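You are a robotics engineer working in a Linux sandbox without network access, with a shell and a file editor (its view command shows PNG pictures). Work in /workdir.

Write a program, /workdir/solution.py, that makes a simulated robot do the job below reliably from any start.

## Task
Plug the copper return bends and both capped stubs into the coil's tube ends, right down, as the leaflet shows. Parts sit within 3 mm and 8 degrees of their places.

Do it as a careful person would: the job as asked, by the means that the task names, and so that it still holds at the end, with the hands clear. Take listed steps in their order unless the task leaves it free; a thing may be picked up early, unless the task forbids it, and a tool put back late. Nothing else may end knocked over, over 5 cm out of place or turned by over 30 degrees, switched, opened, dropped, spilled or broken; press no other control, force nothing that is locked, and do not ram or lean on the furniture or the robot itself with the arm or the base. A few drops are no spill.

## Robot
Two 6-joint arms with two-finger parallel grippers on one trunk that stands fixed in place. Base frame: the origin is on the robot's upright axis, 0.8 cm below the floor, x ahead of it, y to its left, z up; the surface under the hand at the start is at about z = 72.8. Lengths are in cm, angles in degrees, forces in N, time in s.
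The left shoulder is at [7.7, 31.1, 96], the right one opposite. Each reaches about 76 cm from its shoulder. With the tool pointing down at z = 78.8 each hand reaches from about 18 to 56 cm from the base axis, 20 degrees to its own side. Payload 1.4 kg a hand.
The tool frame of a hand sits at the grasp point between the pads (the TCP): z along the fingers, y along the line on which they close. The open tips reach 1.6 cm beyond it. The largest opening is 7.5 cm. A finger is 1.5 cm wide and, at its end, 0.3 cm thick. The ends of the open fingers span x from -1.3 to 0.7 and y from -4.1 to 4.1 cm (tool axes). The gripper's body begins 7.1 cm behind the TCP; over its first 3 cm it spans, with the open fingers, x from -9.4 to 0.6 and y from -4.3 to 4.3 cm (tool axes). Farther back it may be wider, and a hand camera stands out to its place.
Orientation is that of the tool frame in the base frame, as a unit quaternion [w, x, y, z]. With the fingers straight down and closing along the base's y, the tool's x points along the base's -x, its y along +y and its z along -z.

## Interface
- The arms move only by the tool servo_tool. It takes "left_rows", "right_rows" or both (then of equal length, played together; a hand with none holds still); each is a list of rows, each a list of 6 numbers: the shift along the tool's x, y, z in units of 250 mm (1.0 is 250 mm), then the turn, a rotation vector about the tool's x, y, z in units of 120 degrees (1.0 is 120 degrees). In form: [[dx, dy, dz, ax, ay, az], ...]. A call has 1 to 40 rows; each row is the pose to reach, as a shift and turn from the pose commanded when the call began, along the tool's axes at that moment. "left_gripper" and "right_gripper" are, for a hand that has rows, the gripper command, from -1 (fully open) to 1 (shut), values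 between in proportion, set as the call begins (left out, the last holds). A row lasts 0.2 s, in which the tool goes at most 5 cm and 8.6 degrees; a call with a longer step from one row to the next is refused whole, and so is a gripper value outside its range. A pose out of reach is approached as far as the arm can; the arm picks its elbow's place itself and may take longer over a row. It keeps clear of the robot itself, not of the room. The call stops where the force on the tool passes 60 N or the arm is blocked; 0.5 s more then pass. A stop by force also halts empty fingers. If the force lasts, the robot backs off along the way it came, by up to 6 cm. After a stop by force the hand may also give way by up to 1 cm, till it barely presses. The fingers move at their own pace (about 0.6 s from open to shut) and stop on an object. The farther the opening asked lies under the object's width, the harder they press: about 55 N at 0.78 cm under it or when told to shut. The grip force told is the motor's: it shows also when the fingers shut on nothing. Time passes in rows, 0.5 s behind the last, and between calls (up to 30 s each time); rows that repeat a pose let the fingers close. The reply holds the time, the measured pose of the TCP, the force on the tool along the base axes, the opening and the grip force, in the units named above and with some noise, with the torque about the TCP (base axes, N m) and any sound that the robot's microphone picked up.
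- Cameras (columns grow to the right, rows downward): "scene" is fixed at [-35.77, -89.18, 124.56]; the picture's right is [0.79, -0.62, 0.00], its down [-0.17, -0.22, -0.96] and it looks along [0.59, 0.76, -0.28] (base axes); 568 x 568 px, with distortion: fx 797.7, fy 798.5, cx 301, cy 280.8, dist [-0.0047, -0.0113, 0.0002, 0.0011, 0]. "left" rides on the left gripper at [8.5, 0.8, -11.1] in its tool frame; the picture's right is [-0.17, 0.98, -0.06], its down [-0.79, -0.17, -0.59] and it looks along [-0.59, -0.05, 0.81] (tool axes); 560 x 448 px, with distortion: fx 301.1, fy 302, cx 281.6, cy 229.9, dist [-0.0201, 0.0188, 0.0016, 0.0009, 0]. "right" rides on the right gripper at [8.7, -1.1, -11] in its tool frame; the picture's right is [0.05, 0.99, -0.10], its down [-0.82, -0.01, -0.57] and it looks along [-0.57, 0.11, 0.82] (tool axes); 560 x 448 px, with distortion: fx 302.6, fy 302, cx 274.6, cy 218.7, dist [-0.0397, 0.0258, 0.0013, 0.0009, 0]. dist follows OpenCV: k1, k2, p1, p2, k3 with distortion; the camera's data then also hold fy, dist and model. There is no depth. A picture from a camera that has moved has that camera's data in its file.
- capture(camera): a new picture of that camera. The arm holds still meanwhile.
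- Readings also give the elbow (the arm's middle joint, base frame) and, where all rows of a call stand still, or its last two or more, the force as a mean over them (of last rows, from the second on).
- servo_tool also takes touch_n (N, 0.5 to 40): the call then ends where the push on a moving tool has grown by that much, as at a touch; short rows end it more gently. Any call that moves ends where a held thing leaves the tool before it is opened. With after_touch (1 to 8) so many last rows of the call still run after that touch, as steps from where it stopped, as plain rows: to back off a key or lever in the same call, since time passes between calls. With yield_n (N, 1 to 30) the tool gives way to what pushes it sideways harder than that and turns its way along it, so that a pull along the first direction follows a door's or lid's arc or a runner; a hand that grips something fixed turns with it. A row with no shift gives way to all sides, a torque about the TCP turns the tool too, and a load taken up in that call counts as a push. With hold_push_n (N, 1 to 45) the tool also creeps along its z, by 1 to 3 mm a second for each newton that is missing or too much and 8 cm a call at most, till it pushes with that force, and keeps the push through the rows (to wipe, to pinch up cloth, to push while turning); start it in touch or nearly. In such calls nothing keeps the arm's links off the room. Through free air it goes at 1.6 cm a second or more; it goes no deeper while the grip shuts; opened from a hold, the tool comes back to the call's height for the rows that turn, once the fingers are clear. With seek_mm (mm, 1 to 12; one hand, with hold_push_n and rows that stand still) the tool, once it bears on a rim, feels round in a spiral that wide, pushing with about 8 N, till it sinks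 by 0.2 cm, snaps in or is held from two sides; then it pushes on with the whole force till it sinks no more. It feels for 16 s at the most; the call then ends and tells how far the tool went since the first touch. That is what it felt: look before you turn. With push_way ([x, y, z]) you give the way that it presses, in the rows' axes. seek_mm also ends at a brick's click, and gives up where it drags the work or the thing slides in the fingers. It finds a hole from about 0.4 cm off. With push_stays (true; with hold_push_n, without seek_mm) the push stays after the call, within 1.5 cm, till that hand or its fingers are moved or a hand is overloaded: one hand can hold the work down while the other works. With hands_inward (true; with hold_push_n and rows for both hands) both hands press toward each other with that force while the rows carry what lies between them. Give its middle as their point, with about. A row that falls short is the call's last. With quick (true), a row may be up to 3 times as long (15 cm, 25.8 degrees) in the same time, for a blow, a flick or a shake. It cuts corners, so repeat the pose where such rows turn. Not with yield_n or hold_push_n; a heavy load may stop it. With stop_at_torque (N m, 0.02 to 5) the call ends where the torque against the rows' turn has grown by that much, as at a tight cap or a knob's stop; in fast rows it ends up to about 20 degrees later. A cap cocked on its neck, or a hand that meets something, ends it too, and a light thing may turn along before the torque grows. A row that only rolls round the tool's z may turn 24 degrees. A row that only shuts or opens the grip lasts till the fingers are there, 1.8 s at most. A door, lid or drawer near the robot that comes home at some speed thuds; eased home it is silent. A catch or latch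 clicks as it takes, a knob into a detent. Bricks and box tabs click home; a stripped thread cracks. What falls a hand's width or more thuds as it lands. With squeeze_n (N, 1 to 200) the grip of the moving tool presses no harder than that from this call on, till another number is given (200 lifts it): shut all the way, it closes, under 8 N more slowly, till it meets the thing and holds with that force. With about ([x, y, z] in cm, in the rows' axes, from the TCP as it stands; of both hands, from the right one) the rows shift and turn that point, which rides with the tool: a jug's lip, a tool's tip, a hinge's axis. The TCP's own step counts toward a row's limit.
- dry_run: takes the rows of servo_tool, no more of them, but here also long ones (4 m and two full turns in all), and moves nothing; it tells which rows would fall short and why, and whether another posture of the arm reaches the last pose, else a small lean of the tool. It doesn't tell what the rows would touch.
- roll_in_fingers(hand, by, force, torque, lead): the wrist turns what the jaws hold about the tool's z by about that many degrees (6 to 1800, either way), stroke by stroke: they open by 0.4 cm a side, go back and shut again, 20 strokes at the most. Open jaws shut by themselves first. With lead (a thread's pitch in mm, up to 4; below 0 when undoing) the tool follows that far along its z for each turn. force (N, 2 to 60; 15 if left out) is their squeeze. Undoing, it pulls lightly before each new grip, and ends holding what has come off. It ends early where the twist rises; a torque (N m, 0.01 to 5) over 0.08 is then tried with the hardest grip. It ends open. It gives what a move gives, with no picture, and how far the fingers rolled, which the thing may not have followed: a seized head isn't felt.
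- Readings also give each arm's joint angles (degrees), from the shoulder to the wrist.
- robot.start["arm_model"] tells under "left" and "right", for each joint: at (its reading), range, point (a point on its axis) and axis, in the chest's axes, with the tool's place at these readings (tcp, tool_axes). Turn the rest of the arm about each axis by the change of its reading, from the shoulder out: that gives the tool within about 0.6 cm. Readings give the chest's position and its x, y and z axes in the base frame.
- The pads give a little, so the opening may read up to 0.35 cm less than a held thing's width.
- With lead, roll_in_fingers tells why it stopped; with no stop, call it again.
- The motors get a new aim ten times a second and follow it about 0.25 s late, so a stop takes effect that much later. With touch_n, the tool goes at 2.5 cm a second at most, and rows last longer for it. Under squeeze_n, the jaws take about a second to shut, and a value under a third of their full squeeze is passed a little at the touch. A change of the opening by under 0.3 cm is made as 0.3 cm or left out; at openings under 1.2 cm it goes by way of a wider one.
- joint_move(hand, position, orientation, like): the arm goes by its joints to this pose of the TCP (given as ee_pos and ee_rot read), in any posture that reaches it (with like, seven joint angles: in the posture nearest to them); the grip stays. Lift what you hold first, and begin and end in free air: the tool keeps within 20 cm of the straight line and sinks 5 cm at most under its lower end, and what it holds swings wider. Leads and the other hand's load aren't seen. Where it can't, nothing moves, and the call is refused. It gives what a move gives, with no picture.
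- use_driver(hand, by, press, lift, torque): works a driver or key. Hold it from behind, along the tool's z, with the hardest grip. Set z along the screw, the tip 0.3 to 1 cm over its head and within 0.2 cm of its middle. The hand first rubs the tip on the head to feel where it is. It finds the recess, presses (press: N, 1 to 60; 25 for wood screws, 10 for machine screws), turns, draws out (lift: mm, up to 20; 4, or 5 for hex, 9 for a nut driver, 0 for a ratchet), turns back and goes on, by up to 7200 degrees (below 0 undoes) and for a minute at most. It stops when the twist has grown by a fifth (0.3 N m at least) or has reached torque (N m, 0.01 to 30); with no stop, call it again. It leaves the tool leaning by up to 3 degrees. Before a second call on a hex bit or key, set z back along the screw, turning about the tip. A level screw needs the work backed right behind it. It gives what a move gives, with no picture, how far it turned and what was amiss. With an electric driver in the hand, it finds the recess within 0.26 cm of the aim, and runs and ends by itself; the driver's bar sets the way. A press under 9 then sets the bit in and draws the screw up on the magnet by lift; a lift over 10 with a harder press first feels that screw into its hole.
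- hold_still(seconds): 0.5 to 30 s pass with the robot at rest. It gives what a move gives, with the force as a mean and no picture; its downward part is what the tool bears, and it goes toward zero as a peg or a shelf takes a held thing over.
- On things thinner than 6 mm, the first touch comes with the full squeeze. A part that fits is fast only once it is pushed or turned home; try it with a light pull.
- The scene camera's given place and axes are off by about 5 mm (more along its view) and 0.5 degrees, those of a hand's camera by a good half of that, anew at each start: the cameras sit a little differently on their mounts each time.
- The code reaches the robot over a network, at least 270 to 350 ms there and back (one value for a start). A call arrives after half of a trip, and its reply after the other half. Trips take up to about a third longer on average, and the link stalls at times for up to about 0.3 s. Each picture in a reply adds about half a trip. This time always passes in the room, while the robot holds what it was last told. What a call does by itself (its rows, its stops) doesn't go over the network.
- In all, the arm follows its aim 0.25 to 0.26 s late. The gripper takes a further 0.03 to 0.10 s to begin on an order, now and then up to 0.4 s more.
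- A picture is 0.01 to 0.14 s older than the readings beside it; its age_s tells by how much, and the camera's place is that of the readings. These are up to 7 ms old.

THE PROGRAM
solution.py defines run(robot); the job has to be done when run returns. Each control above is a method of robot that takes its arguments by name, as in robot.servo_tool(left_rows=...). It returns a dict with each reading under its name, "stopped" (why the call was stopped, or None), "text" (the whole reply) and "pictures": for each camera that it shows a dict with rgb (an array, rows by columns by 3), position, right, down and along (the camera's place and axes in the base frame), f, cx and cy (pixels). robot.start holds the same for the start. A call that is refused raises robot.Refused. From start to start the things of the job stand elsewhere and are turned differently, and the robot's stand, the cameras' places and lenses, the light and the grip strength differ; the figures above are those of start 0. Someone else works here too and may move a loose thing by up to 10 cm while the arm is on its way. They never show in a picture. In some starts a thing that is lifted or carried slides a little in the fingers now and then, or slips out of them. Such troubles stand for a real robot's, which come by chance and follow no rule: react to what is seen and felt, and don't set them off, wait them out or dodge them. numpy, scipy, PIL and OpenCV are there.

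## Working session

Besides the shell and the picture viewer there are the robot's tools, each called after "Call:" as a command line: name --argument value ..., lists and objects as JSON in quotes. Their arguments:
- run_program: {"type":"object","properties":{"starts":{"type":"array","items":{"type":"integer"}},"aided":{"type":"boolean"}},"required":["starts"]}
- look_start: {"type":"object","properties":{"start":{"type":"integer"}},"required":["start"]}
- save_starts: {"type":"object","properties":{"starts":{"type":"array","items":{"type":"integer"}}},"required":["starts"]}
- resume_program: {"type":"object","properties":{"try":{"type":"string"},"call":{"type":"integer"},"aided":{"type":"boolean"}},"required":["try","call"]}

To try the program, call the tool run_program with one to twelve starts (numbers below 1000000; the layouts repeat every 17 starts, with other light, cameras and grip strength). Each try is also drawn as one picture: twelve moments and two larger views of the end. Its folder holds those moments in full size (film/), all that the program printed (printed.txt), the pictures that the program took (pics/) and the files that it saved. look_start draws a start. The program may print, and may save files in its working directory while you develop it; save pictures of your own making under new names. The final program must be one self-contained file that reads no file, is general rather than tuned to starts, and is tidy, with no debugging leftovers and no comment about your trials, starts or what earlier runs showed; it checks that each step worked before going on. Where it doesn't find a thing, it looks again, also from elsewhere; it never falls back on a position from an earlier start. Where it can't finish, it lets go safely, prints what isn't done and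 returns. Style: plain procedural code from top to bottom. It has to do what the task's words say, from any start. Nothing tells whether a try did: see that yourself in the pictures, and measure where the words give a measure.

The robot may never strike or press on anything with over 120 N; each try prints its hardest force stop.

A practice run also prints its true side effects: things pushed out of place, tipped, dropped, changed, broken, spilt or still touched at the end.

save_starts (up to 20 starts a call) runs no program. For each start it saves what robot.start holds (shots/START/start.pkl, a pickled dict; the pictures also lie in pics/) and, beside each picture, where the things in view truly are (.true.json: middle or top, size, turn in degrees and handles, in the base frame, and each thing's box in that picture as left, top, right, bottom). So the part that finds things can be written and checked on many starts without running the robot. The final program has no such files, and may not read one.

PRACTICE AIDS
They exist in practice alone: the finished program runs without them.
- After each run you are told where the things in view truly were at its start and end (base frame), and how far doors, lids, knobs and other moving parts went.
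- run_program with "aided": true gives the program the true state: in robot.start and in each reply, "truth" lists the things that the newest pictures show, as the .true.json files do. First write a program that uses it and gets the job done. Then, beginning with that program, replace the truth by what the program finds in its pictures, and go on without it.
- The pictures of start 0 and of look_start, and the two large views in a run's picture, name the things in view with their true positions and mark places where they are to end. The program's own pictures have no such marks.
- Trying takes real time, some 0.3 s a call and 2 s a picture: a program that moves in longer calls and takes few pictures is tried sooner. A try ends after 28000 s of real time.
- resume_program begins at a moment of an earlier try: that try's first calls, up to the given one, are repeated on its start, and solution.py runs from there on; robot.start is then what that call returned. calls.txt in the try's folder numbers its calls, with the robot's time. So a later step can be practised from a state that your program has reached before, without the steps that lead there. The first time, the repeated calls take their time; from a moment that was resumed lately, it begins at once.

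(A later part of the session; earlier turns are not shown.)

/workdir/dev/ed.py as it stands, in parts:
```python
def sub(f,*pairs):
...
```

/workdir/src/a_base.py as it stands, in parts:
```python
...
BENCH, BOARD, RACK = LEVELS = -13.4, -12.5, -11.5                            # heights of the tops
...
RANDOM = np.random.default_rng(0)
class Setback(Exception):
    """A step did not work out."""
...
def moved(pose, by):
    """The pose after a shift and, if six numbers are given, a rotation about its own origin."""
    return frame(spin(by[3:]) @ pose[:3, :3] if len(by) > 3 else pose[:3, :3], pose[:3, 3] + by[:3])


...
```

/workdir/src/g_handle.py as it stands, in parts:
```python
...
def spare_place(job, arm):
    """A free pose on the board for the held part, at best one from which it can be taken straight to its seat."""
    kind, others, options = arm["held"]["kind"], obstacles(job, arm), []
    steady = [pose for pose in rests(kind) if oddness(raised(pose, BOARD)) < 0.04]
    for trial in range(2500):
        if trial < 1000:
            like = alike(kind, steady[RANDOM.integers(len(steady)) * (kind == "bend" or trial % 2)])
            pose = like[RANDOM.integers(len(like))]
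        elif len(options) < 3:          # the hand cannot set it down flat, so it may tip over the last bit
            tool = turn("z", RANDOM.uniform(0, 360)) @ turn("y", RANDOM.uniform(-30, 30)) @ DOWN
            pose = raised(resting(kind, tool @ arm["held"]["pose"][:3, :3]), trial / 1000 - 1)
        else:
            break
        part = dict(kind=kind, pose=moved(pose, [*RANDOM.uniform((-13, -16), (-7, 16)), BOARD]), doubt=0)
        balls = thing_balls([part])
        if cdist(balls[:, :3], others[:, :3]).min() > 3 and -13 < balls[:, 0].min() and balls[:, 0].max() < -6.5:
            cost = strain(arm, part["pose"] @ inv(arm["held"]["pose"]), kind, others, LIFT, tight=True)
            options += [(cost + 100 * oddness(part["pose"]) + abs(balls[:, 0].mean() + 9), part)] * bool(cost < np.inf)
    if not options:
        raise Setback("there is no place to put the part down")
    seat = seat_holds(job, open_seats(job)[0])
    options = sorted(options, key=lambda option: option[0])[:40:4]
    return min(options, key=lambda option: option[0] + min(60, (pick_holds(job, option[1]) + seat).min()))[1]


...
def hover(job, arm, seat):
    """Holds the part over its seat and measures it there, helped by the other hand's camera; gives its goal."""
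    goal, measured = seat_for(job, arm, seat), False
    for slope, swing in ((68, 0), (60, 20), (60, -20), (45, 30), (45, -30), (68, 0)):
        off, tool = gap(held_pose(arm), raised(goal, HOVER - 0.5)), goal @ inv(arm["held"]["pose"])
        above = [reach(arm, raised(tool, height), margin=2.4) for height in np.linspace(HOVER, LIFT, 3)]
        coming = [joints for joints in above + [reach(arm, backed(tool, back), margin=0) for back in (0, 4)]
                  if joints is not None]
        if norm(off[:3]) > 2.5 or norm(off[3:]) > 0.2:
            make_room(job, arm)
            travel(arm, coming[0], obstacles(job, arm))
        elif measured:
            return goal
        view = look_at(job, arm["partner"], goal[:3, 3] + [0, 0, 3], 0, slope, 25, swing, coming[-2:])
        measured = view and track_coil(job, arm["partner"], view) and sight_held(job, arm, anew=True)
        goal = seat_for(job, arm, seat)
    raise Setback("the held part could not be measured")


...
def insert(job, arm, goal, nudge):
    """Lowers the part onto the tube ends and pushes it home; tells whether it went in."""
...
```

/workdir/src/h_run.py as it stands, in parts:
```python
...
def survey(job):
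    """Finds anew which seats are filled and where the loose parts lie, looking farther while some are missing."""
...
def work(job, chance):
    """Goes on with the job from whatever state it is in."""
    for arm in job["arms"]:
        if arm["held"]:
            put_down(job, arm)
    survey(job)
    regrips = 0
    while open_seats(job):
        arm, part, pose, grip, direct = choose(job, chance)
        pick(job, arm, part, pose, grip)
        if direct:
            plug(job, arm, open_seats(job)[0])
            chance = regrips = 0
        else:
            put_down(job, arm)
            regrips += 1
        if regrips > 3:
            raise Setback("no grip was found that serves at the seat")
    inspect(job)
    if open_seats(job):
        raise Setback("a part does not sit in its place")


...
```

```bash
cd /workdir && cat src/b_vision.py
```

```text
# ---------------------------------------------------------------- models of the copper parts

def ring(centre, axis, radius, count):
    """Points on a circle and their outward directions."""
    across = unit(np.cross(axis, [1, 0, 0]))
    angles = np.arange(count)[:, None] * 2 * np.pi / count
    outward = np.cos(angles) * across + np.sin(angles) * np.cross(axis, across)
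    return centre + radius * outward, outward


def make_shape(pieces, legs=()):
    """A shape from round pieces (one end, other end, their radii, colour, which of the ends show a rim).

    A silver braze ring sits on each leg, given by its y.
    """
    hulls, sides, rims, balls = [], [], [], []
    for a, b, radius_a, radius_b, colour, ends in pieces:
        a, b = np.array(a, float), np.array(b, float)
        axis, count = unit(b - a), max(1, round(norm(b - a) / 0.3))
        hulls.append(np.vstack([ring(a, axis, radius_a, 12)[0], ring(b, axis, radius_b, 12)[0]]))
        for t in (np.arange(count) + 0.5) / count:
            balls.append(np.r_[a + t * (b - a), radius_a + t * (radius_b - radius_a), colour])
            if colour != PLAIN:
                sides.append(np.r_[balls[-1][:4], axis, colour])
        for end in ends:
            points, outward = ring((a, b)[end], axis, (radius_a, radius_b)[end], 16)
            rims.append(np.c_[points, outward, np.cross(axis, outward), np.full(16, colour)])
    braze = np.reshape([np.hstack(ring(np.array([0, y, BRAZE]), [0, 0, 1], 0.6, 24)) for y in legs], (-1, 6))
    return dict(hulls=np.array(hulls), colours=np.array([piece[4] for piece in pieces]), sides=np.array(sides),
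                rims=np.vstack(rims), balls=np.array(balls), braze=braze)


def bend_shape():
    """A return bend, standing on the origin with its legs along y."""
    arc = [(0, PITCH / 2 * np.cos(a), LEG + PITCH / 2 * np.sin(a)) for a in np.linspace(0, np.pi, 21)]
    pieces = [(a, b, TUBE, TUBE, COPPER, ()) for a, b in zip(arc, arc[1:])]
    for y in (-PITCH / 2, PITCH / 2):
        pieces += [((0, y, 0), (0, y, 0.9), TUBE, TUBE, COPPER, (0,)), ((0, y, 0.9), (0, y, LEG), 0.6, 0.6, PLAIN, ())]
    return make_shape(pieces, (-PITCH / 2, PITCH / 2))


def stub_shape(kind):
    """A capped stub, standing on the origin."""
    return make_shape([((0, 0, a), (0, 0, b), ra, rb, colour, (0,) if a == 0 else (1,) * (colour in (YELLOW, BLUE)))
                       for a, b, ra, rb, colour in PROFILES[kind]], (0,))


SHAPES = dict(bend=bend_shape(), yellow=stub_shape("yellow"), blue=stub_shape("blue"),
              cups=make_shape([(h - [0, 0, CUP_HEIGHT], h, CUP_RADIUS, CUP_RADIUS, COPPER, (0, 1)) for h in HOLES]))
CUPS = dict(kind="cups", pose=np.eye(4))


def outline(shape, eye):
    """Points that may lie on the silhouette, each with its outward and its running direction and its colour."""
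    sides = shape["sides"]
    centre, radius, axis = sides[:, :3], sides[:, 3:4], sides[:, 4:7]
    sight = eye - centre
    across = sight - axis * (sight * axis).sum(1, keepdims=True)
    lean = np.minimum(1, radius / norm(across, axis=1, keepdims=True))
    found = [shape["rims"]]
    for sign in (-1, 1):
        outward = lean * unit(across) + sign * np.sqrt(1 - lean ** 2) * np.cross(axis, unit(across))
        found.append(np.c_[centre + radius * outward, outward, axis, sides[:, 7]][lean[:, 0] < 0.7])
    return np.vstack(found)


# ---------------------------------------------------------------- pictures

def project(view, camera, points):
    """The pixels at which a camera in this pose sees the points."""
    local = (points - camera[:3, 3]) @ camera[:3, :3]
    depth = np.maximum(local[..., 2], 0.5)
    x, y = local[..., 0] / depth, local[..., 1] / depth
    fx, fy, cx, cy, k1, k2, p1, p2 = view["lens"]
    r2 = np.minimum(x * x + y * y, 2.5)
    gain, xy = 1 + k1 * r2 + k2 * r2 * r2, np.clip(x * y, -1.3, 1.3)
    return np.stack([fx * (x * gain + 2 * p1 * xy + p2 * (r2 + 2 * np.minimum(x * x, r2))) + cx,
                     fy * (y * gain + 2 * p2 * xy + p1 * (r2 + 2 * np.minimum(y * y, r2))) + cy], -1)


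def sample(image, pixels):
    """The image's values at any array of pixel places; 0 outside of it."""
    flat = np.asarray(pixels, np.float32).reshape(-1, 2)
    grid = np.vstack([flat, np.zeros((-len(flat) % 512 + 512, 2), np.float32)]).reshape(-1, 512, 2)
    values = cv2.remap(image, np.clip(grid, -9, 9999), None, cv2.INTER_LINEAR)
    return values.reshape((-1,) + image.shape[2:])[:len(flat)].reshape(pixels.shape[:-1] + image.shape[2:])


def paint(mask, hulls, value=1.0):
    """Fills the convex hull of each set of pixels."""
    for pixels in hulls:
        cv2.fillConvexPoly(mask, cv2.convexHull(np.int32(np.clip(pixels, -3000, 3000) * 8)), value, shift=3)
    return mask


def finger(opening, sign):
    """One finger's outline in the tool's frame."""
    return (FINGER + [0, opening / 2, 0]) * [1, sign, 1]


def hand_mask(arm, view):
    """Where the arm's own hand shows in a picture."""
    half = view["opening"] / 2 + 2.6
    solids = [np.array([(x, y, z) for x in (0.8, -9.4) for y in (-half, half) for z in (-5.4, -13)])]
    for sign in (-1, 1):
        points = finger(view["opening"], sign)
        solids += [points[1:5], np.vstack([points[[0, 1, 4, 5]], [(-9.4, sign * view["opening"] / 2, -6.3)]])]
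    return paint(np.zeros(view["rgb"].shape[:2], np.float32), [project(view, arm["mount"], s) for s in solids])


def develop(arm, view):
    """Balances the colours on the grey fingers and works out how coppery, yellow and blue each pixel is."""
    hand = hand_mask(arm, view)
    view["hand"] = cv2.dilate(hand, np.ones((3, 3) if arm["fingers_seen"] else (21, 21), np.uint8))
    image = view["rgb"].astype(np.float32)
    grey = cv2.blur(image, (5, 5))[cv2.erode(hand, np.ones((21, 21), np.uint8)) > 0] + 1
    image /= np.float32(np.median(grey / grey[:, 1:2], 0))
    view["light"] = cv2.GaussianBlur(128 * (image / 128) ** 2.2, (0, 0), 0.6)
    red, green, blue = np.moveaxis(np.log(cv2.GaussianBlur(image, (0, 0), 0.8) + 8), -1, 0)
    warm = np.clip((green - blue + 0.04) / 0.1, 0, 1)
    view["tones"] = np.dstack([np.clip(red - green, 0.05, 0.65) * warm / 0.5,
                               np.clip(green - blue - 1.5 * np.abs(red - green - 0.1) - 0.25, 0, 0.6) / 0.5,
                               np.clip(blue - green - 0.15, 0, 0.5) / 0.4])
    view["red"] = green - blue < 0.33 * (red - green)


def snap(arm):
    """Takes a picture with the arm's camera."""
    picture = arm["robot"].capture(camera=arm["side"])["pictures"][arm["side"]]
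    joints = inverse(arm, camera_pose(picture) @ inv(arm["told_mount"]), arm["joints"])
    if joints is not None:
        note_joints(arm, joints)
    lens = np.r_[picture["f"], picture.get("fy", picture["f"]), picture["cx"], picture["cy"],
                 picture.get("dist", np.zeros(4))[:4]]
    view = dict(rgb=np.asarray(picture["rgb"]), lens=lens, opening=arm["opening"], joints=arm["joints"],
                play=arm["play"], camera=tool_pose(arm) @ camera_mount(arm), slack=0)
    develop(arm, view)
    return view


def with_partner(arm, view):
    """A picture's mask of the hand, with the other hand's fingers added."""
    other, mask = arm["partner"], view["hand"].copy()
    corners = np.vstack([FINGER * [1, 0, 1], FINGER * [1, 0, 1] + np.outer(0.6 - 0.22 * FINGER[:, 2], [0, 1, 0])])
    for sign in (-1, 1):
        points = carry(tool_pose(other), (corners + [0, other["opening"] / 2, 0]) * [1, sign, 1])
        if ((points - view["camera"][:3, 3]) @ view["camera"][:3, 2]).min() > 2:
            paint(mask, [project(view, view["camera"], points)])
    return mask


def hidden(eye, points):
    """Which points the coil, the board or a rack hides from the eye."""
    ray = points - eye
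    ray = np.where(np.abs(ray) < 1e-6, 1e-6, ray)
    result = np.zeros(points.shape[:-1], bool)
    for low, high in np.vstack([BOXES, [[(-2.3, -14.3, -2), (2.3, 14.3, 0.15)]]]):
        a, b = (low - eye) / ray, (high - [0, 0, 0.15] - eye) / ray
        enter, leave = np.minimum(a, b).max(-1), np.maximum(a, b).min(-1)
        result |= (enter < leave) & (enter < 1) & (leave > 0)
    return result


def cover(view, things):
    """A mask of things in a picture.  The tube ends are drawn a little paler, as they never hide a braze ring."""
    mask = np.zeros_like(view["hand"])
    for thing in things:
        camera = inv(thing["pose"]) @ view["camera"]
        hulls = SHAPES[thing["kind"]]["hulls"]
        hulls = hulls[((hulls - camera[:3, 3]) @ camera[:3, 2]).min(1) > 2]
        paint(mask, project(view, camera, hulls), 0.8 if thing is CUPS else 1.0)
    return mask


def summit(values, index):
    """Climbs each row of values from index to its peak: the peak's place and its height (0 at the row's end)."""
    rows, last = np.arange(len(index)), values.shape[1] - 2
    for _ in range(2):
        index = np.clip(index, 1, last)
        index = index - 1 + np.argmax([values[rows, index + d] for d in (-1, 0, 1)], 0)
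    inside = (index >= 1) & (index <= last)
    index = np.clip(index, 1, last)
    a, b, c = (values[rows, index + d] for d in (-1, 0, 1))
    return index + np.clip(0.5 * (a - c) / (a - 2 * b + c - 1e-6), -1, 1), b * inside


def silhouette(view, kind, camera, others):
    """The visible silhouette: points of the shape, their pixels, outward directions in the picture and colours."""
    edge = outline(SHAPES[kind], camera[:3, 3])
    edge = edge[~hidden(view["camera"][:3, 3], carry(view["camera"] @ inv(camera), edge[:, :3])) | (kind == "cups")]
    points = edge[:, :3]
    pixels = project(view, camera, points)
    normal = unit(project(view, camera, points + 0.01 * edge[:, 6:9]) - pixels)[:, ::-1] * [1, -1]
    normal *= np.sign(((project(view, camera, points + 0.01 * edge[:, 3:6]) - pixels) * normal).sum(1))[:, None]
    free = 1 - np.maximum(view["hand"], others)
    outside = free * (1 - cover(dict(view, camera=camera), [dict(kind=kind, pose=np.eye(4))]))
    good = (sample(outside, pixels + 1.8 * normal) > 0.6) & (sample(outside, pixels + 3.5 * normal) > 0.9)
    good &= sample(1 - view["hand"], pixels - 2.5 * normal) > 0.9
    good &= (points - camera[:3, 3]) @ camera[:3, 2] > 4
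    return points[good], pixels[good], normal[good], edge[good, 9].astype(int)


def braze_rings(view, kind, camera, others):
    """The visible points of the braze rings, their pixels and the directions across the rings in the picture."""
    shape, eye = SHAPES[kind], camera[:3, 3]
    points, outward = shape["braze"][:, :3], shape["braze"][:, 3:]
    sight, pixels = unit(eye - points), project(view, camera, points)
    good = ((sight * outward).sum(1) > 0.3) & (sample(1 - np.maximum(view["hand"], others), pixels) > 0.15)
    good &= ~hidden(view["camera"][:3, 3], carry(view["camera"] @ inv(camera), points) + [0, 0, 0.3])
    for distance in np.arange(1, 5, 0.5):
        good &= (cdist(points + distance * sight, shape["balls"][:, :3]) > shape["balls"][:, 3] + 0.15).all(1)
    normal = unit(project(view, camera, points + 0.01 * np.cross(outward, [0, 0, 1])) - pixels)[:, ::-1] * [1, -1]
    return points[good], pixels[good], normal[good]


def find_rings(view, pixels, normal, width):
    """How far along each normal a pale line crosses the copper, and how clearly."""
    line = pixels[:, None] + np.arange(-width - 3.5, width + 3.51, 0.5)[:, None] * normal[:, None]
    light = sample(view["light"], line)
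    grey = np.log((light[..., 2] + 0.1 * light[..., 0] + 1) / (light[..., 0] + 1))
    pale = (grey[:, 7:-7] - np.maximum(grey[:, :-14], grey[:, 14:]) - 0.06) / 0.3
    place, height = summit(pale, pale.argmax(1))
    return np.c_[place / 2 - width, np.clip(height, 0, 1), np.full(len(line), np.nan)]


def find_edges(view, pixels, normal, colour, width):
    """How far along each normal the part's colour ends, how clearly, and how much it changes at the pixel itself."""
    steps = np.arange(-width - 3, width + 3.01, 0.5)
    line, aside = pixels[:, None] + steps[:, None] * normal[:, None], (normal[:, ::-1] * [1, -1])[:, None]
    light = sum(sample(view["light"], line + k * aside) for k in (-1, 0, 1)) / 3
    tone = ndimage.uniform_filter1d(sample(view["tones"], line)[np.arange(len(line)), :, colour], 5, axis=1)
    contrast = np.clip((tone[:, 2:-10] - tone[:, 10:-2] - 0.04) / 0.35, 0, 1)
    change = light[:, 7:-5] - light[:, 5:-7]
    tint = (change * np.array([(-1, 0.5, 0.5), (-0.5, -0.5, 1), (0.7, 0.3, -1)])[colour][:, None]).sum(-1)
    strength = np.sqrt(0.3 * change.mean(-1) ** 2 + np.maximum(tint, 0) ** 2)
    place, height = summit(strength, (np.sqrt(strength) * contrast).argmax(1))
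    clear = contrast[np.arange(len(line)), np.int32(place + 0.5)] * np.clip(height / 3, 0, 1)
    return np.c_[place / 2 - width, clear, contrast[:, 2 * width]]


def fit(views, kind, cameras, doubt, others, widths, slack=0.01):
    """Lays a shape's silhouette on its edges; each picture may be off by some slack in pixels.

    cameras(x) gives each view's camera in the shape's frame for six unknowns x, whose covariance is doubt.
    Gives x, what the pictures tell of it, the share of the silhouette that was met and its length in points.
    """
    firm = block_diag(inv(doubt), *[np.eye(2) / (slack + view["slack"]) ** 2 for view in views])
    x, shifts = np.zeros(len(firm)), np.eye(2 * len(views)).reshape(len(views), 2, -1)
    features = [(silhouette, find_edges), (braze_rings, find_rings)][:1 if kind == "cups" else 2]
    for width in widths:
        rows, nudged = [np.zeros((0, len(x) + 3))], [cameras(x[:6] + 1e-4 * e) for e in np.eye(6)]
        for (i, camera), (trace, find) in product(enumerate(cameras(x[:6])), features):
            view = views[i]
            points, pixels, normal, *colour = trace(view, kind, camera, others[i])
            if len(points) > 3:
                slope = np.array([((project(view, c[i], points) - pixels) * normal).sum(1) / 1e-4 for c in nudged]).T
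                found = find(view, pixels + shifts[i] @ x[6:], normal, *colour, width)
                rows.append(np.c_[found, slope, normal @ shifts[i]])
        rows = np.vstack(rows)
        (miss, weight, contrast), slope, step, noise = rows[:, :3].T, rows[:, 3:], np.zeros_like(x), 0.3 * width
        for scale in (2, 1.4, 1):
            trust = weight / (1 + ((miss - slope @ step) / (noise * scale)) ** 2) / noise ** 2
            told = slope.T @ (slope * trust[:, None])
            step = solve(told + firm, slope.T @ (trust * miss) - firm @ x)
        x = x + step
    met = np.maximum((weight > 0.15) & (np.abs(miss - slope @ step) < 1.0), 0.8 * contrast * (kind != "cups"))
    met = met[np.isfinite(met)]
    return x[:6], told[:6, :6], met.sum() / max(len(met), 16), len(met)


def swivel_to_cups(view):
    """The camera's pose after the small swivel that best puts copper on the tube ends and none between them."""
    middles = HOLES - [0, 0, 0.9]
    between = np.vstack([middles + [0, PITCH / 2, -0.5], middles * [2, 1, 1.6]])
    copper = np.clip(view["tones"][..., COPPER] * 2 - 0.5, 0, 1) * (1 - view["hand"])
    copper = cv2.GaussianBlur(copper, (0, 0), 3)
    swivels = product(np.arange(-4, 4.1, 0.5), repeat=2)
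    cameras = [view["camera"] @ frame(turn("x", a) @ turn("y", b)) for a, b in swivels]
    return max(cameras, key=lambda c: sample(copper, project(view, c, middles)).mean()
               - sample(copper, project(view, c, between)).mean())


def slide_to_coil(view, things):
    """The camera's pose after that slide of the coil which best puts copper on its tubes and none round them."""
    middles = HOLES - [0, 0, 0.9]
    tubes = np.vstack([middles] + [carry(thing["pose"], [0, 0, APEX]) for thing in things])
    around = np.vstack([middles + [0, PITCH / 2, -0.5], middles * [2, 1, 1.6], middles[[0, 7, 8, 15]] * [1, 1.27, 1]])
    around = around[sample(cover(view, [CUPS, *things]), project(view, view["camera"], around)) == 0]
    copper = (np.clip(view["tones"][..., COPPER] * 2 - 0.5, 0, 1) - 0.3) * (1 - view["hand"])
    copper, best = cv2.GaussianBlur(copper, (0, 0), 2.5), (-np.inf, None)
    shifts = np.mgrid[-11:11.1:0.44, -11:11.1:0.44, :1].reshape(3, -1).T
    for yaw in np.arange(-15, 15.1, 1.5):
        on, off = (sample(copper, project(view, view["camera"], points @ turn("z", -yaw) + shifts[:, None])).sum(1)
                   for points in (tubes, around))
        scores = on - 0.5 * off - 0.1 * norm(shifts, axis=1)
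        best = max(best, (scores.max(), frame(turn("z", yaw), shifts[scores.argmax()])), key=lambda entry: entry[0])
    return inv(best[1]) @ view["camera"]


def sight_coil(arm, view, things=(), guess=None):
    """Corrects the tool's pose by the tube ends in view.  A guess stands in for an arm not yet calibrated."""
    mount, reckoned, doubt = camera_mount(arm), tool_at(arm, view["joints"], view["play"]), pose_doubt(arm)
    best = None
    for second_try in (False, True):
        camera = swivel_to_cups(view) if second_try else view["camera"] if guess is None else guess
        start, trial = camera @ inv(mount), dict(view, camera=camera)
        x, told, share, count = fit([trial], "cups", lambda x: [moved(start, x) @ mount],
                                    3 * doubt + spread(0.15, 0.4) if guess is None and not second_try else spread(2, 5),
                                    [cover(trial, things)], (8, 5, 3, 2, 2))
        likely = guess is not None or norm(gap(moved(start, x), reckoned)[3:]) < np.radians(1.5 + count / 100)
        if likely and count >= 45 and share > (best["share"] if best else 0.55):
            best = dict(joints=view["joints"], play=view["play"], tool=moved(start, x), mount=mount, share=share,
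                        count=count, weight=np.linalg.cholesky(inv(inv(told + inv(spread(2, 5))) * 3 + doubt)).T)
        if share > 0.75 or guess is not None:
            break
    if best:
        view["camera"], arm["fix"] = best["tool"] @ mount, gap(best["tool"], reckoned)
    return best


def search_coil(view):
    """Looks all over the picture for the pattern of tube ends; gives the camera's rough pose against it."""
    copper = np.clip(view["tones"][..., COPPER] * 2 - 0.5, 0, 1) * (1 - view["hand"])
    cell, best = 0.25, (0, None, None, None)
    x, y = np.meshgrid(np.arange(-25, 25, cell), np.arange(-48, 48, cell), indexing="ij")
    for yaw in range(-24, 25, 3):
        plane = np.stack([x, y, np.full_like(x, -CUP_HEIGHT / 2)], -1) @ turn("z", yaw).T
        top = sample(copper, project(view, view["camera"], plane))
        spots = np.minimum(cv2.GaussianBlur(top, (0, 0), 1.8) - cv2.GaussianBlur(top, (0, 0), 6), 0.4)
        for size in np.arange(0.8, 1.25, 0.025):
            score = sum(spots[10 + i:i - 10, 70 + j:j - 70] for i, j in np.int32(np.round(HOLES[:, :2] * size / cell)))
            i, j = np.unravel_index(score.argmax(), score.shape)
            if score[i, j] > best[0]:
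                best = (score[i, j], plane[i + 10, j + 70], yaw, size)
    score, place, yaw, size = best
    blobs = cv2.morphologyEx(np.uint8(copper > 0.5), cv2.MORPH_CLOSE, np.ones((3, 3), np.uint8))
    centres = np.array([(c.min(0) + c.max(0))[0] / 2 for c in
                        cv2.findContours(blobs, cv2.RETR_EXTERNAL, cv2.CHAIN_APPROX_NONE)[0] if len(c) > 18])
    if score < 3.5 or len(centres) < 6:
        return None
    eye = view["camera"][:3, 3]
    start = inv(frame(turn("z", yaw), eye + (place - eye) / size + [0, 0, CUP_HEIGHT / 2])) @ view["camera"]
    x, middles, firm = np.zeros(6), HOLES - [0, 0, CUP_HEIGHT / 2], inv(spread(1.5, 2))
    for width in (7, 6, 5, 4, 3, 2, 2, 2):
        pixels, *nudged = [project(view, moved(np.eye(4), x + 1e-4 * e) @ start, middles)
                           for e in np.vstack([np.zeros(6), np.eye(6)])]
        miss = centres[norm(centres - pixels[:, None], axis=2).argmin(1)] - pixels
        trust = np.repeat((1 + (norm(miss, axis=1) / width) ** 2) ** -2.0, 2)
        slope = np.array([(p - pixels).ravel() / 1e-4 for p in nudged]).T
        x = x + solve(slope.T @ (slope * trust[:, None]) + firm, slope.T @ (trust * miss.ravel()) - firm @ x)
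    return moved(np.eye(4), x) @ start


def sight_fingers(arm, views):
    """Finds how the camera truly sits on the hand from the fingers, which alone stay sharp in a mean of views."""
    view, told = views[0], arm["told_mount"]
    mean = np.float32(np.mean([v["rgb"] for v in views], 0))
    light = cv2.GaussianBlur(128 * (mean / 128) ** 2.2, (0, 0), 0.6)
    soft = cv2.GaussianBlur(np.log(mean + 10), (0, 0), 1.2)
    edge = []
    for sign in (-1, 1):
        corners = finger(view["opening"], sign)
        for a, b, count in zip(corners, corners[1:], (12, 10, 2, 6, 8)):
            edge += [np.r_[a + t * (b - a), sign * (b - a)] for t in (np.arange(count) + 0.5) / count]
    points, along = np.array(edge)[:, :3], np.array(edge)[:, 3:]
    normal = unit(project(view, told, points + 0.01 * along) - project(view, told, points))[:, ::-1] * [-1, 1]
    shifts = np.mgrid[-0.9:0.91:0.09, -0.9:0.91:0.09, -1.6:1.21:0.2].reshape(3, -1).T
    pixels = project(view, told, points - (shifts @ told[:3, :3].T)[:, None])
    contrast = norm(sample(soft, pixels + 1.5 * normal) - sample(soft, pixels - 1.5 * normal), axis=2)
    x, firm = np.r_[shifts[np.minimum(contrast, 0.6).mean(1).argmax()], 0, 0, 0], inv(spread((0.3, 0.3, 0.5), 0.2))
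    for width in (4, 3, 2, 2):
        pixels, *nudged = [project(view, told @ moved(np.eye(4), x + 1e-4 * e), points)
                           for e in np.vstack([np.zeros(6), np.eye(6)])]
        line = sample(light, pixels[:, None] + np.arange(-width - 1, width + 1.01, 0.5)[:, None] * normal[:, None])
        strength = norm(line[:, 2:] - line[:, :-2], axis=2)
        place, height = summit(strength, (strength / (line[:, 1:-1].mean(-1) + 10)).argmax(1))
        miss = place / 2 - width - 0.5
        trust = np.clip(height / 8, 0, 1) / (1 + (miss / (0.25 * width)) ** 2) / 0.7 ** 2
        slope = np.array([((p - pixels) * normal).sum(1) / 1e-4 for p in nudged]).T
        x = x + solve(slope.T @ (slope * trust[:, None]) + firm, slope.T @ (trust * miss) - firm @ x)
    if np.median(np.abs(miss)) < 0.7:
        arm["mount"], arm["fingers_seen"] = told @ moved(np.eye(4), x), True


def colour_met(view, kind, pose, votes):
    """The solid angle in which a part in this pose lies on its colours, less that in which it does not."""
    shape = SHAPES[kind]
    hulls = project(view, inv(pose) @ view["camera"], shape["hulls"])
    return sum(votes[paint(np.zeros_like(view["hand"]), hulls[shape["colours"] == colour]) > 0, colour].sum()
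               for colour in set(shape["colours"]) - {PLAIN}) / view["lens"][0] ** 2


def likely_steps(views, votes, kind, pose, doubt):
    """Many random steps from a pose about its grip point, those first that put the part best on its colours."""
    balls, centre = SHAPES[kind]["balls"], carry(pose, [0, 0, GRIP_HEIGHT[kind]])
    balls = balls[balls[:, 4] != PLAIN]
    steps = RANDOM.multivariate_normal(np.zeros(6), doubt, 4000) * RANDOM.uniform(0.5, 2, (4000, 1))
    points = (carry(pose, balls[:, :3]) - centre) @ Rotation.from_rotvec(-steps[:, 3:]).as_matrix()
    met = sum(sample(cv2.GaussianBlur(vote, (0, 0), 0.35 * view["lens"][0] / norm(view["camera"][:3, 3] - centre)),
                     project(view, view["camera"], points + centre + steps[:, None, :3]))
              for view, vote in zip(views, votes))
    return steps[np.argsort(-met[:, np.arange(len(balls)), np.int32(balls[:, 4])].sum(1))]


def sight_part(views, kind, pose, doubt, things, tries=1, slack=0.3):
    """Fits a part's pose to pictures, from several starts if asked; gives it and the share of its outline met."""
    masks, pivot = [cover(view, [CUPS, *things]) for view in views], frame(place=(0, 0, GRIP_HEIGHT[kind]))

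    def fit_from(guess, step):
        start = moved(guess @ pivot, step)
        x, _, share, _ = fit(views, kind, lambda x: [pivot @ inv(moved(start, x)) @ view["camera"] for view in views],
                             doubt, masks, (11, 7, 5, 3, 2, 2), slack)
        return moved(start, x) @ inv(pivot), share

    def mark(found):
        areas = [colour_met(view, kind, found[0], vote) * norm(gap(view["camera"], pose)[:3]) ** 2
                 for view, vote in zip(views, votes)]
        return found[1] + 0.4 * np.mean(areas)

    best = fit_from(pose, np.zeros(6))
    if tries > 1:
        votes = [np.clip(3 * view["tones"] - 1.5, -1, 1) * (view["hand"] + mask == 0)[..., None]
                 for view, mask in zip(views, masks)]
        for step in likely_steps(views, votes, kind, pose, doubt)[:tries // 2]:
            again = fit_from(best[0], 0.6 * RANDOM.multivariate_normal(np.zeros(6), doubt))
            best = max(best, again, fit_from(pose, step), key=mark)
    return best
```

```bash
cd /workdir && for r in 015 016 018 019 020 021; do echo == $r; cat runs/${r}_*/printed.txt | grep Setback | sed 's/.*in: //' | sort | uniq -c; done; echo; cat runs/01[5689]_*/note.txt runs/02*/note.txt | grep "PLAN" | awk '{print $3,$5}' | sort | uniq -c
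```

```text
== 015
      3 a grip missed its part.
      2 a part does not sit in its place.
      1 a part is not where it was seen.
      2 the arm was held up.
      1 the held part could not be measured.
      7 the part sits badly in the fingers.
      2 the part slipped out of the fingers.
      1 there is no clear way.
== 016
      1 a grip missed its part.
      1 a part is not where it was seen.
      1 a part may not sit in its place.
      5 no part for the next place was found.
      2 the part sits badly in the fingers.
      2 the part slipped out of the fingers.
== 018
      1 a part is not where it was seen.
      5 no part can be gripped.
      4 the part sits badly in the fingers.
      1 the part slipped out of the fingers.
      1 there is no clear way.
== 019
      2 a grip missed its part.
      2 a part is not where it was seen.
     10 no part can be gripped.
     17 no part for the next place was found.
      2 the part sits badly in the fingers.
     19 the part slipped out of the fingers.
      4 there is no clear way.
== 020
      2 a grip missed its part.
      1 a part is not where it was seen.
      2 a part may not sit in its place.
      5 no part for the next place was found.
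      3 the part sits badly in the fingers.
      2 the part slipped out of the fingers.
== 021
      1 a grip missed its part.
      3 a part is not where it was seen.
      2 a part may not sit in its place.
     12 no part can be gripped.
     15 no part for the next place was found.
      1 the arm was held up.
      5 the held part could not be measured.
      1 the part sits badly in the fingers.
     29 the part slipped out of the fingers.

     68 0 left
      1 0 right
     45 1 left
     36 1 right
      8 2 left
     59 2 right
     60 3 left
      6 3 right
     55 4 left
     20 4 right
     25 5 left
     48 5 right
      8 6 left
     61 6 right
     34 7 left
     18 7 right
     42 8 left
     10 8 right
```

```bash
cd /workdir && for s in 71 84; do echo == $s; grep -n "PLAN\|SETBACK\|PUT\|stray\|grip " runs/021_start$s/note.txt | cut -c1-170; done | head -120
```

```text
== 71
9:[77] PLAN 0 bend left [ -2.  23. -12.] 1.00 (36, 12, 0, 1.2) 1.98 1.00
14:[86] grip 1.26 [ 0.05 -0.05  0.01  0.2   0.28  0.1 ]
17:[94] SETBACK the part slipped out of the fingers
24:[133] PLAN 0 bend left [-13.  18. -12.] 1.00 (-36, -18, 0, 1.8) 1.45 2.45
33:[147] grip 1.41 [ 0.13 -0.12 -0.18  0.33 -0.01 -0.26]
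52:[177] PLAN 1 bend left [  4.  28. -13.] 1.00 (0, 27, 0, 1.4) 1.05 1.22
58:[188] grip 1.04 [-0.2   0.09 -0.05 -0.21 -0.62  0.25]
76:[219] PLAN 2 bend right [  2. -23. -12.] 1.00 (-24, 27, 0, 1.2) 1.12 1.24
82:[231] grip 1.18 [ 0.12  0.06  0.04 -0.01 -0.05  0.06]
107:[270] PLAN 3 bend left [ -7.  23. -12.] 1.00 (0, 12, 0, 1.4) 1.33 1.39
114:[283] grip 1.04 [ 0.11 -0.05  0.13  0.27 -0.17 -0.06]
137:[320] PLAN 4 bend right [ -6. -29. -13.] -0.00 (-79, 12, 0, 0.4) 1.82 2.82
147:[335] grip 1.18 [ 0.09  0.13  0.02 -0.2  -0.3  -0.16]
164:[370] PLAN 5 bend left [ -2.  23. -11.] -0.00 (-90, -18, 44, 0.8) 3.00 4.18
173:[386] grip 1.26 [ 0.51  0.32 -0.57  0.43  0.85 -0.22]
190:[414] SETBACK the part slipped out of the fingers
203:[488] stray bend [-1.74 -6.73 -1.66] [ 0.26 -0.92  0.28] 0.81 0.88 False
204:[488] PLAN 5 bend left [-2. -7. -2.] 0.30 (90, -3, 22, 0.6) 20.28 inf
209:[500] grip 0.00 [-0.12  0.64 -3.69 -4.78  1.34  0.01]
210:[502] SETBACK a grip missed its part
223:[575] stray bend [-1.82 -6.55 -1.43] [ 0.31 -0.92  0.25] 0.79 0.90 False
224:[575] PLAN 5 bend left [-2. -7. -1.] 0.20 (-90, 12, -62, 0.5) 21.43 inf
234:[587] grip 1.15 [ 0.02 -0.71 -1.31  2.23  1.   -3.76]
235:[589] PUT [ -8.58 -12.33 -11.9 ] 0.00
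236:[595] PLAN 5 bend right [ -2. -23. -12.] 1.00 (-24, 27, 0, 1.2) 1.71 1.39
242:[607] grip 1.22 [ 0.06 -0.18 -0.03 -0.07  0.18  0.07]
245:[613] SETBACK the part slipped out of the fingers
258:[688] stray bend [-2.34 -7.43 -0.91] [ 0.52 -0.85 -0.02] 0.91 0.97 False
259:[688] PLAN 4 bend left [-2. -7. -1.] -0.00 (-90, 57, 62, 0.5) 3.25 inf
266:[700] grip 1.15 [ 0.17 -0.    0.17  0.03  0.03  0.37]
267:[702] PUT [-8.61  0.06 -9.11] -0.84
268:[708] PLAN 4 bend right [ -1. -23. -11.] 0.00 (90, 12, 62, 0.5) 2.01 inf
277:[724] grip 1.29 [ 0.24 -0.03  0.56  0.16  0.   -0.35]
278:[725] PUT [ -7.49  -6.96 -10.81] -0.29
279:[732] PLAN 4 bend left [-12. -11. -13.] 1.00 (36, 12, 0, 1.2) 2.36 1.21
284:[741] grip 1.18 [-0.03  0.09  0.03 -0.35 -0.01 -0.02]
305:[774] PLAN 5 bend left [-9.  0. -9.] -0.80 (-90, 42, 62, 0.5) 1.62 inf
309:[777] SETBACK a part is not where it was seen
321:[816] PLAN 5 bend right [ -7.  -7. -11.] -0.30 (79, -3, 44, 0.4) 2.60 2.74
333:[833] grip 0.96 [ 0.38 -0.12 -0.22  1.55  2.09 -0.83]
335:[836] SETBACK the part slipped out of the fingers
347:[876] PLAN 5 bend right [ -8.   3. -12.] -0.00 (-79, 27, -22, 0.4) 5.50 2.28
357:[892] grip 1.15 [ 0.02  0.07  0.16 -0.08 -0.35 -0.07]
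380:[926] PLAN 6 bend right [ -7.  -5. -12.] -0.00 (79, 27, -22, 0.4) 2.36 2.31
387:[939] grip 1.18 [ 0.34  0.08  0.29 -0.54  0.29  0.07]
414:[976] PLAN 7 blue left [-13. -27. -12.] 1.00 (0, 24, 0, 1.4) 1.67 0.76
420:[988] grip 2.26 [ 0.01 -0.11 -0.15  0.15  0.01  0.12]
431:[1013] PLAN 8 yellow left [-14. -16. -12.] 1.00 (0, 24, 0, 1.4) 1.29 0.81
437:[1025] grip 1.74 [-0.09  0.03 -0.02 -0.27  0.05  0.07]
440:[1031] SETBACK the part slipped out of the fingers
455:[1070] PLAN 8 yellow left [-13. -17. -13.] 1.00 (0, 32, 0, 1.4) 1.35 0.70
461:[1081] grip 1.74 [ 0.02  0.02 -0.07  0.07 -0.08  0.04]
== 84
9:[75] PLAN 0 bend left [ -2.  23. -12.] 1.00 (24, 27, 0, 1.2) 1.27 1.04
15:[86] grip 1.15 [ 0.11  0.05 -0.06 -0.03  0.28 -0.21]
18:[94] SETBACK the part slipped out of the fingers
25:[133] PLAN 0 bend left [  3.  23. -13.] 1.00 (36, 27, 0, 1.1) 1.36 1.02
31:[144] grip 1.20 [ 0.05  0.02 -0.05 -0.08  0.13  0.73]
58:[186] PLAN 1 bend right [-14.  10. -12.] 1.00 (-24, 27, 0, 1.2) 1.35 0.94
64:[198] grip 1.22 [ 0.01 -0.02  0.01 -0.02  0.04 -0.11]
112:[278] SETBACK the part slipped out of the fingers
119:[318] stray bend [-17.99  37.68 -13.11] [ 0.18 -0.1   0.98] 0.70 0.58 False
121:[318] PLAN 1 bend left [ -1.  20. -11.] -0.20 (-90, 57, 62, 0.5) 1.62 inf
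130:[333] grip 1.26 [ 0.17 -0.07 -0.06  0.11 -0.01 -0.25]
131:[334] PUT [-11.44   7.57  -9.5 ] -0.71
132:[340] PLAN 1 bend left [-11.   8. -10.] -0.70 (-90, 57, 44, 0.5) 2.09 inf
136:[342] SETBACK a part is not where it was seen
145:[415] stray bend [ 1.98 -0.57  0.02] [-0.03 -0.    1.  ] 0.98 0.90 False
146:[415] PLAN 1 bend right [ 2. -1.  0.] 1.00 (-24, 12, 0, 1.3) 2.28 1.30
152:[427] grip 1.18 [-0.33 -0.3  -0.27  0.77 -0.73 -0.15]
180:[465] PLAN 2 bend right [ -7. -23. -12.] 1.00 (-24, 12, 0, 1.3) 1.09 1.02
186:[476] grip 1.26 [-0.09 -0.09  0.18  0.07 -0.13 -0.5 ]
188:[481] SETBACK the part slipped out of the fingers
197:[521] PLAN 2 bend right [  1. -31. -13.] 1.00 (0, 42, 0, 1.4) 0.80 1.24
203:[533] grip 1.05 [ 0.12 -0.04  0.   -0.18  0.4  -0.13]
214:[554] PLAN 3 bend right [ -8. -23. -11.] 0.00 (-79, 27, 0, 0.4) 2.11 2.08
221:[567] grip 1.24 [ 0.18  0.2   0.09 -0.44  0.25  0.06]
241:[598] PLAN 4 bend right [-12.   9. -12.] -0.00 (-90, 42, -22, 0.5) 1.80 2.79
248:[611] grip 1.20 [ 0.21  0.05  0.25  0.11 -0.35 -0.05]
268:[641] SETBACK a part may not sit in its place
280:[682] PLAN 5 bend left [ -7.  23. -12.] 1.00 (36, 12, 0, 1.2) 1.81 1.82
287:[694] grip 1.18 [ 0.1   0.09  0.1  -0.4  -0.12  0.25]
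303:[722] PLAN 6 bend right [  2. -23. -12.] 1.00 (0, 27, 0, 1.4) 1.16 1.20
309:[734] grip 1.07 [ 0.07  0.14  0.07 -0.29 -0.06 -0.08]
329:[767] PLAN 7 blue left [-15. -21. -12.] 1.00 (0, 40, 0, 1.4) 1.83 0.79
335:[779] grip 2.14 [-0.4  -0.04 -0.19 -0.04 -0.74 -0.11]
353:[815] PLAN 8 yellow left [-11. -16. -12.] 1.00 (0, 40, 0, 1.4) 1.43 0.72
359:[827] grip 1.72 [-0.37  0.24 -0.13 -0.31 -0.66  0.37]
```

```bash
cd /workdir && cp -r src src_021 && python3 - <<'E'
import sys; sys.path.insert(0,'dev')
from ed import sub
sub('g_handle.py',
('''    raise Setback("the held part could not be measured")''',
'''    seat["holds"][int(arm["side"] == "right")] += 10            # this arm may block the view, so the other is to try
    raise Setback("the held part could not be measured")'''),
('''        part = dict(kind=kind, pose=moved(pose, [*RANDOM.uniform((-13, -16), (-7, 16)), BOARD]), doubt=0)
''','''        place = [*RANDOM.uniform((-13, -16), (-7, 16)), BOARD]
        part = dict(kind=kind, pose=moved(pose, place), doubt=int(trial >= 1000))
'''))
sub('h_run.py',
('''            regrips += 1
        if regrips > 3:
            raise Setback("no grip was found that serves at the seat")
''','''            regrips += 1
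        if regrips > 3:
            raise Setback("no grip was found that serves at the seat")
        if not direct and job["loose"][-1]["doubt"]:
            survey(job)
'''))
E
cat dev/p24.sh; cat dev/t52.py; grep -n "guess\|FOUND\|SETBACK\|stray" runs/021_start70/note.txt | tail -20 | cut -c1-200; ls runs/021_start70
```

```text
R=$(ls runs/01[23468]_*/views.pkl | cut -d/ -f2); echo $R | xargs -n 8 -P2 sh -c 'OMP_NUM_THREADS=1 python3 dev/t24.py "$@" > /tmp/o_$1.txt 2>&1' _; cat /tmp/o_*.txt | sed 's/  */ /g; s/\b0\././g'; rm /tmp/o_*
# t52.py RUN before now [seed]: take_stock on a stored survey
import sys,time;sys.path.insert(0,'dev')
import fake
from sv import *
_s=say;fake.say=lambda *a:_s(*[x for x in a if x is not None]) if a[0] not in('guess',None) else None;fake.keep=fake.keep_survey=lambda *a:None
run=sys.argv[1];V0,A=survey_views(run,int(sys.argv[2]));t=time.time();before=find_parts(V0,[]);print(len(before),time.time()-t)
V,A=survey_views(run,int(sys.argv[3]));n=int(os.environ.get('N',0))
for seed in sys.argv[4:] or [0]:
    fake.RANDOM=np.random.default_rng(int(seed));t=time.time()
    job=dict(arms=[A['left'],A['right']],loose=[],seats=[seat_of(s) for s in STEPS]);job['seated']=job['seats'][:n]
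    take_stock(job,V,before);print(time.time()-t)
pickle.dump(job['loose'],open('/tmp/loose.pkl','wb'))
for p in job['loose']:
    if p['doubt'] or p['share']<.75:
        h=pick_holds(job,p);print(p['pose'][:3,3],[(GRIPS[p['kind']][g]['name'],round(h[:,g].min(),1)) for g in np.argsort(h.min(0))[:4]])
327:[750] FOUND ('y', [-10.5, -16.1, -12.5], 1.0, 0.82) ('b', [-17.4, -27.5, -13.4], 1.0, 0.59)
328:[784] FOUND ('y', [-10.5, -16.0, -12.5], 1.0, 0.87)
329:[784] stray blue [4.18 6.05 0.04] [-0.83 -0.56 -0.06] 0.71 0.00 True
330:[784] SETBACK no part for the next place was found
343:[822] FOUND ('y', [-10.5, -16.0, -12.5], 1.0, 0.79)
344:[856] FOUND ('y', [-10.5, -16.0, -12.5], 1.0, 0.85)
345:[856] stray blue [-2.46  7.34  2.54] [ 0.54  0.69 -0.48] 0.85 0.11 True
346:[856] SETBACK no part for the next place was found
359:[894] FOUND ('y', [-10.6, -15.9, -12.5], 1.0, 0.81)
360:[928] FOUND ('y', [-10.5, -15.9, -12.5], 1.0, 0.85)
361:[928] stray blue [-2.54  7.38  2.82] [ 0.74  0.09 -0.67] 0.94 0.01 True
362:[928] SETBACK no part for the next place was found
375:[966] FOUND ('y', [-10.4, -16.1, -12.5], 1.0, 0.81) ('b', [-17.5, -27.5, -13.4], 1.0, 0.61)
377:[1000] FOUND ('y', [-10.5, -16.0, -12.5], 1.0, 0.81)
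378:[1000] stray blue [ 5.83 10.9  -4.24] [-0.66 -0.42  0.62] 0.00 0.02 True
379:[1000] SETBACK no part for the next place was found
392:[1038] FOUND ('y', [-10.5, -16.0, -12.5], 1.0, 0.81)
393:[1072] FOUND ('y', [-10.5, -16.0, -12.5], 1.0, 0.86)
394:[1072] stray blue [2.   5.95 1.83] [-0.18  0.84 -0.51] 0.75 0.12 True
395:[1072] SETBACK no part for the next place was found
calls.txt
film
film.png
kept.pkl
log.pkl
note.txt
printed.txt
solution.py
views.pkl
views1.pkl
views10.pkl
views11.pkl
views12.pkl
views13.pkl
views14.pkl
views15.pkl
views2.pkl
views3.pkl
views4.pkl
views5.pkl
views6.pkl
views7.pkl
views8.pkl
views9.pkl
```

```bash
cd /workdir && cat dev/sv.py; sed -n 300,330p runs/021_start70/note.txt | cut -c1-160; OMP_NUM_THREADS=1 python3 dev/sv.py 021_start70 8 -17.4 -27.5 -11
```

```text
# sv.py RUN N x y z : crops of survey N round a point
import sys;sys.path.insert(0,'dev')
from fake import *
def survey_views(run,n):
    V,A=pickle.load(open(f'runs/{run}/views{n or ""}.pkl','rb'));A['left']['partner'],A['right']['partner']=A['right'],A['left']
    for s,v in V: develop(A[s],v);v['side']=s;v['slack']=0
    return [v for s,v in V],A
def crops(V,p,things=(),n=8,r=5.5,size=300):
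    ims=[]
    for v in V:
        c=project(v,v['camera'],p)
        if 20<c[0]<540 and 20<c[1]<430 and v['hand'][int(c[1]),int(c[0])]==0 and not hidden(v['camera'][:3,3],p[None])[0]:
            h=int(r*300/norm(p-v['camera'][:3,3]));ims.append(cv2.resize(overlay(v,things,centre=c,half=h,z=size/2/h),(size,size)))
    ims=ims[:n]
    while len(ims)%4: ims.append(np.zeros_like(ims[0]))
    cv2.imwrite('v/a.png',np.vstack([np.hstack(ims[i:i+4]) for i in range(0,len(ims),4)]))
if __name__=='__main__':
    V,A=survey_views(sys.argv[1],int(sys.argv[2]));crops(V,np.array(list(map(float,sys.argv[3:6]))))
[683]   push 0 [-0.03 -0.01  0.32  0.29  0.36  0.17] TRUE [0.02 0.06 0.26] 1
[687] held [ 0.03  0.03 -0.04  0.54  0.05 -0.05] 0.82 [(0.78, 158), (0.82, 165)]
[687]   push 8 [-0.03  0.02 -0.01  0.74  0.3   0.07] TRUE [ 0.02  0.06 -0.04] 1
[691]   check (7, 15) 0.91 [ 0.01 -0.03 -0.04 -0.84  0.67 -0.51] TRUE [ 0.02  0.06 -0.04] 0
[691] PLAN 7 blue left [-14. -27. -12.] 1.00 (0, 48, 0, 1.4) 1.57 0.68
[695] part 1 [ 0.04  0.05 -0.08  0.  ] 0.95
[697] part 1 [0.   0.01 0.01 0.  ] 0.90
[699] part 1 [-0.01  0.   -0.    0.  ] 0.88
[701] part 1 [-0.02 -0.    0.01  0.  ] 0.91
[701]   near 0 [-0.43  0.09 -0.18]
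[702]     trim [ 0.    0.    0.11  0.77 -0.   -0.  ] [-0.17 -0.05  0.3   0.79 -0.12 -0.09]
[704] grip 1.94 [ 0.17  0.05 -0.24  0.06  0.55 -0.21]
[706] pull [0.54 0.72] 1.50
[707] DROP blue [-14.34 -26.44 -10.65]
[710] SETBACK the part slipped out of the fingers
[713] track left 0.10 -0.01 -0.04 0.75 False
[715] track left -0.02 0.05 -0.17 0.76 False
[719] track right -0.03 0.13 0.11 0.76 False
[721] track right 0.01 0.08 0.24 0.71 False
[721]   check (9, 10) 0.95 [ 0.11  0.   -0.03 -0.08 -3.39 -0.37] TRUE [ 0.01  0.04 -0.04] 0
[721]   check (11, 12) 0.98 [ 0.09 -0.01 -0.05  0.36 -1.71 -0.03] TRUE [-0.01  0.06 -0.04] 0
[721]   check (13, 14) 0.97 [ 0.05 -0.04 -0.01 -0.9  -2.36 -1.  ] TRUE [-0.04  0.08 -0.04] 0
[721]   check (1, 2) 0.93 [-0.03 -0.04 -0.04 -0.2  -0.33 -0.13] TRUE [-0.06  0.03 -0.04] 0
[721]   check (3, 4) 0.97 [-0.   -0.03 -0.02  0.08 -1.21 -0.02] TRUE [ 0.02  0.04 -0.04] 0
[721]   check (5, 6) 0.95 [ 0.03 -0.05  0.   -0.28 -2.44 -0.46] TRUE [ 0.    0.06 -0.04] 0
[721]   check (7, 15) 0.91 [ 0.04 -0.01 -0.05 -0.21  0.13 -0.32] TRUE [ 0.02  0.06 -0.04] 0
[721]   check (8,) 0.12 [ 0.01 -0.07 -1.66 -0.82 -0.66  6.85] TRUE [-19.12 -40.11 -14.87] 84
[750] FOUND ('y', [-10.5, -16.1, -12.5], 1.0, 0.82) ('b', [-17.4, -27.5, -13.4], 1.0, 0.59)
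[784] FOUND ('y', [-10.5, -16.0, -12.5], 1.0, 0.87)
[784] stray blue [4.18 6.05 0.04] [-0.83 -0.56 -0.06] 0.71 0.00 True
[784] SETBACK no part for the next place was found
```

```bash
cd /workdir && diff -r src_021 src; ls -la v/a.png
```

```text
diff -r src_021/g_handle.py src/g_handle.py
98c98,99
<         part = dict(kind=kind, pose=moved(pose, [*RANDOM.uniform((-13, -16), (-7, 16)), BOARD]), doubt=0)
---
>         place = [*RANDOM.uniform((-13, -16), (-7, 16)), BOARD]
>         part = dict(kind=kind, pose=moved(pose, place), doubt=int(trial >= 1000))
188a190
>     seat["holds"][int(arm["side"] == "right")] += 10            # this arm may block the view, so the other is to try
diff -r src_021/h_run.py src/h_run.py
50a51,52
>         if not direct and job["loose"][-1]["doubt"]:
>             survey(job)
-rw-r--r-- 1 agent agent 245348 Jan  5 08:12 v/a.png
```

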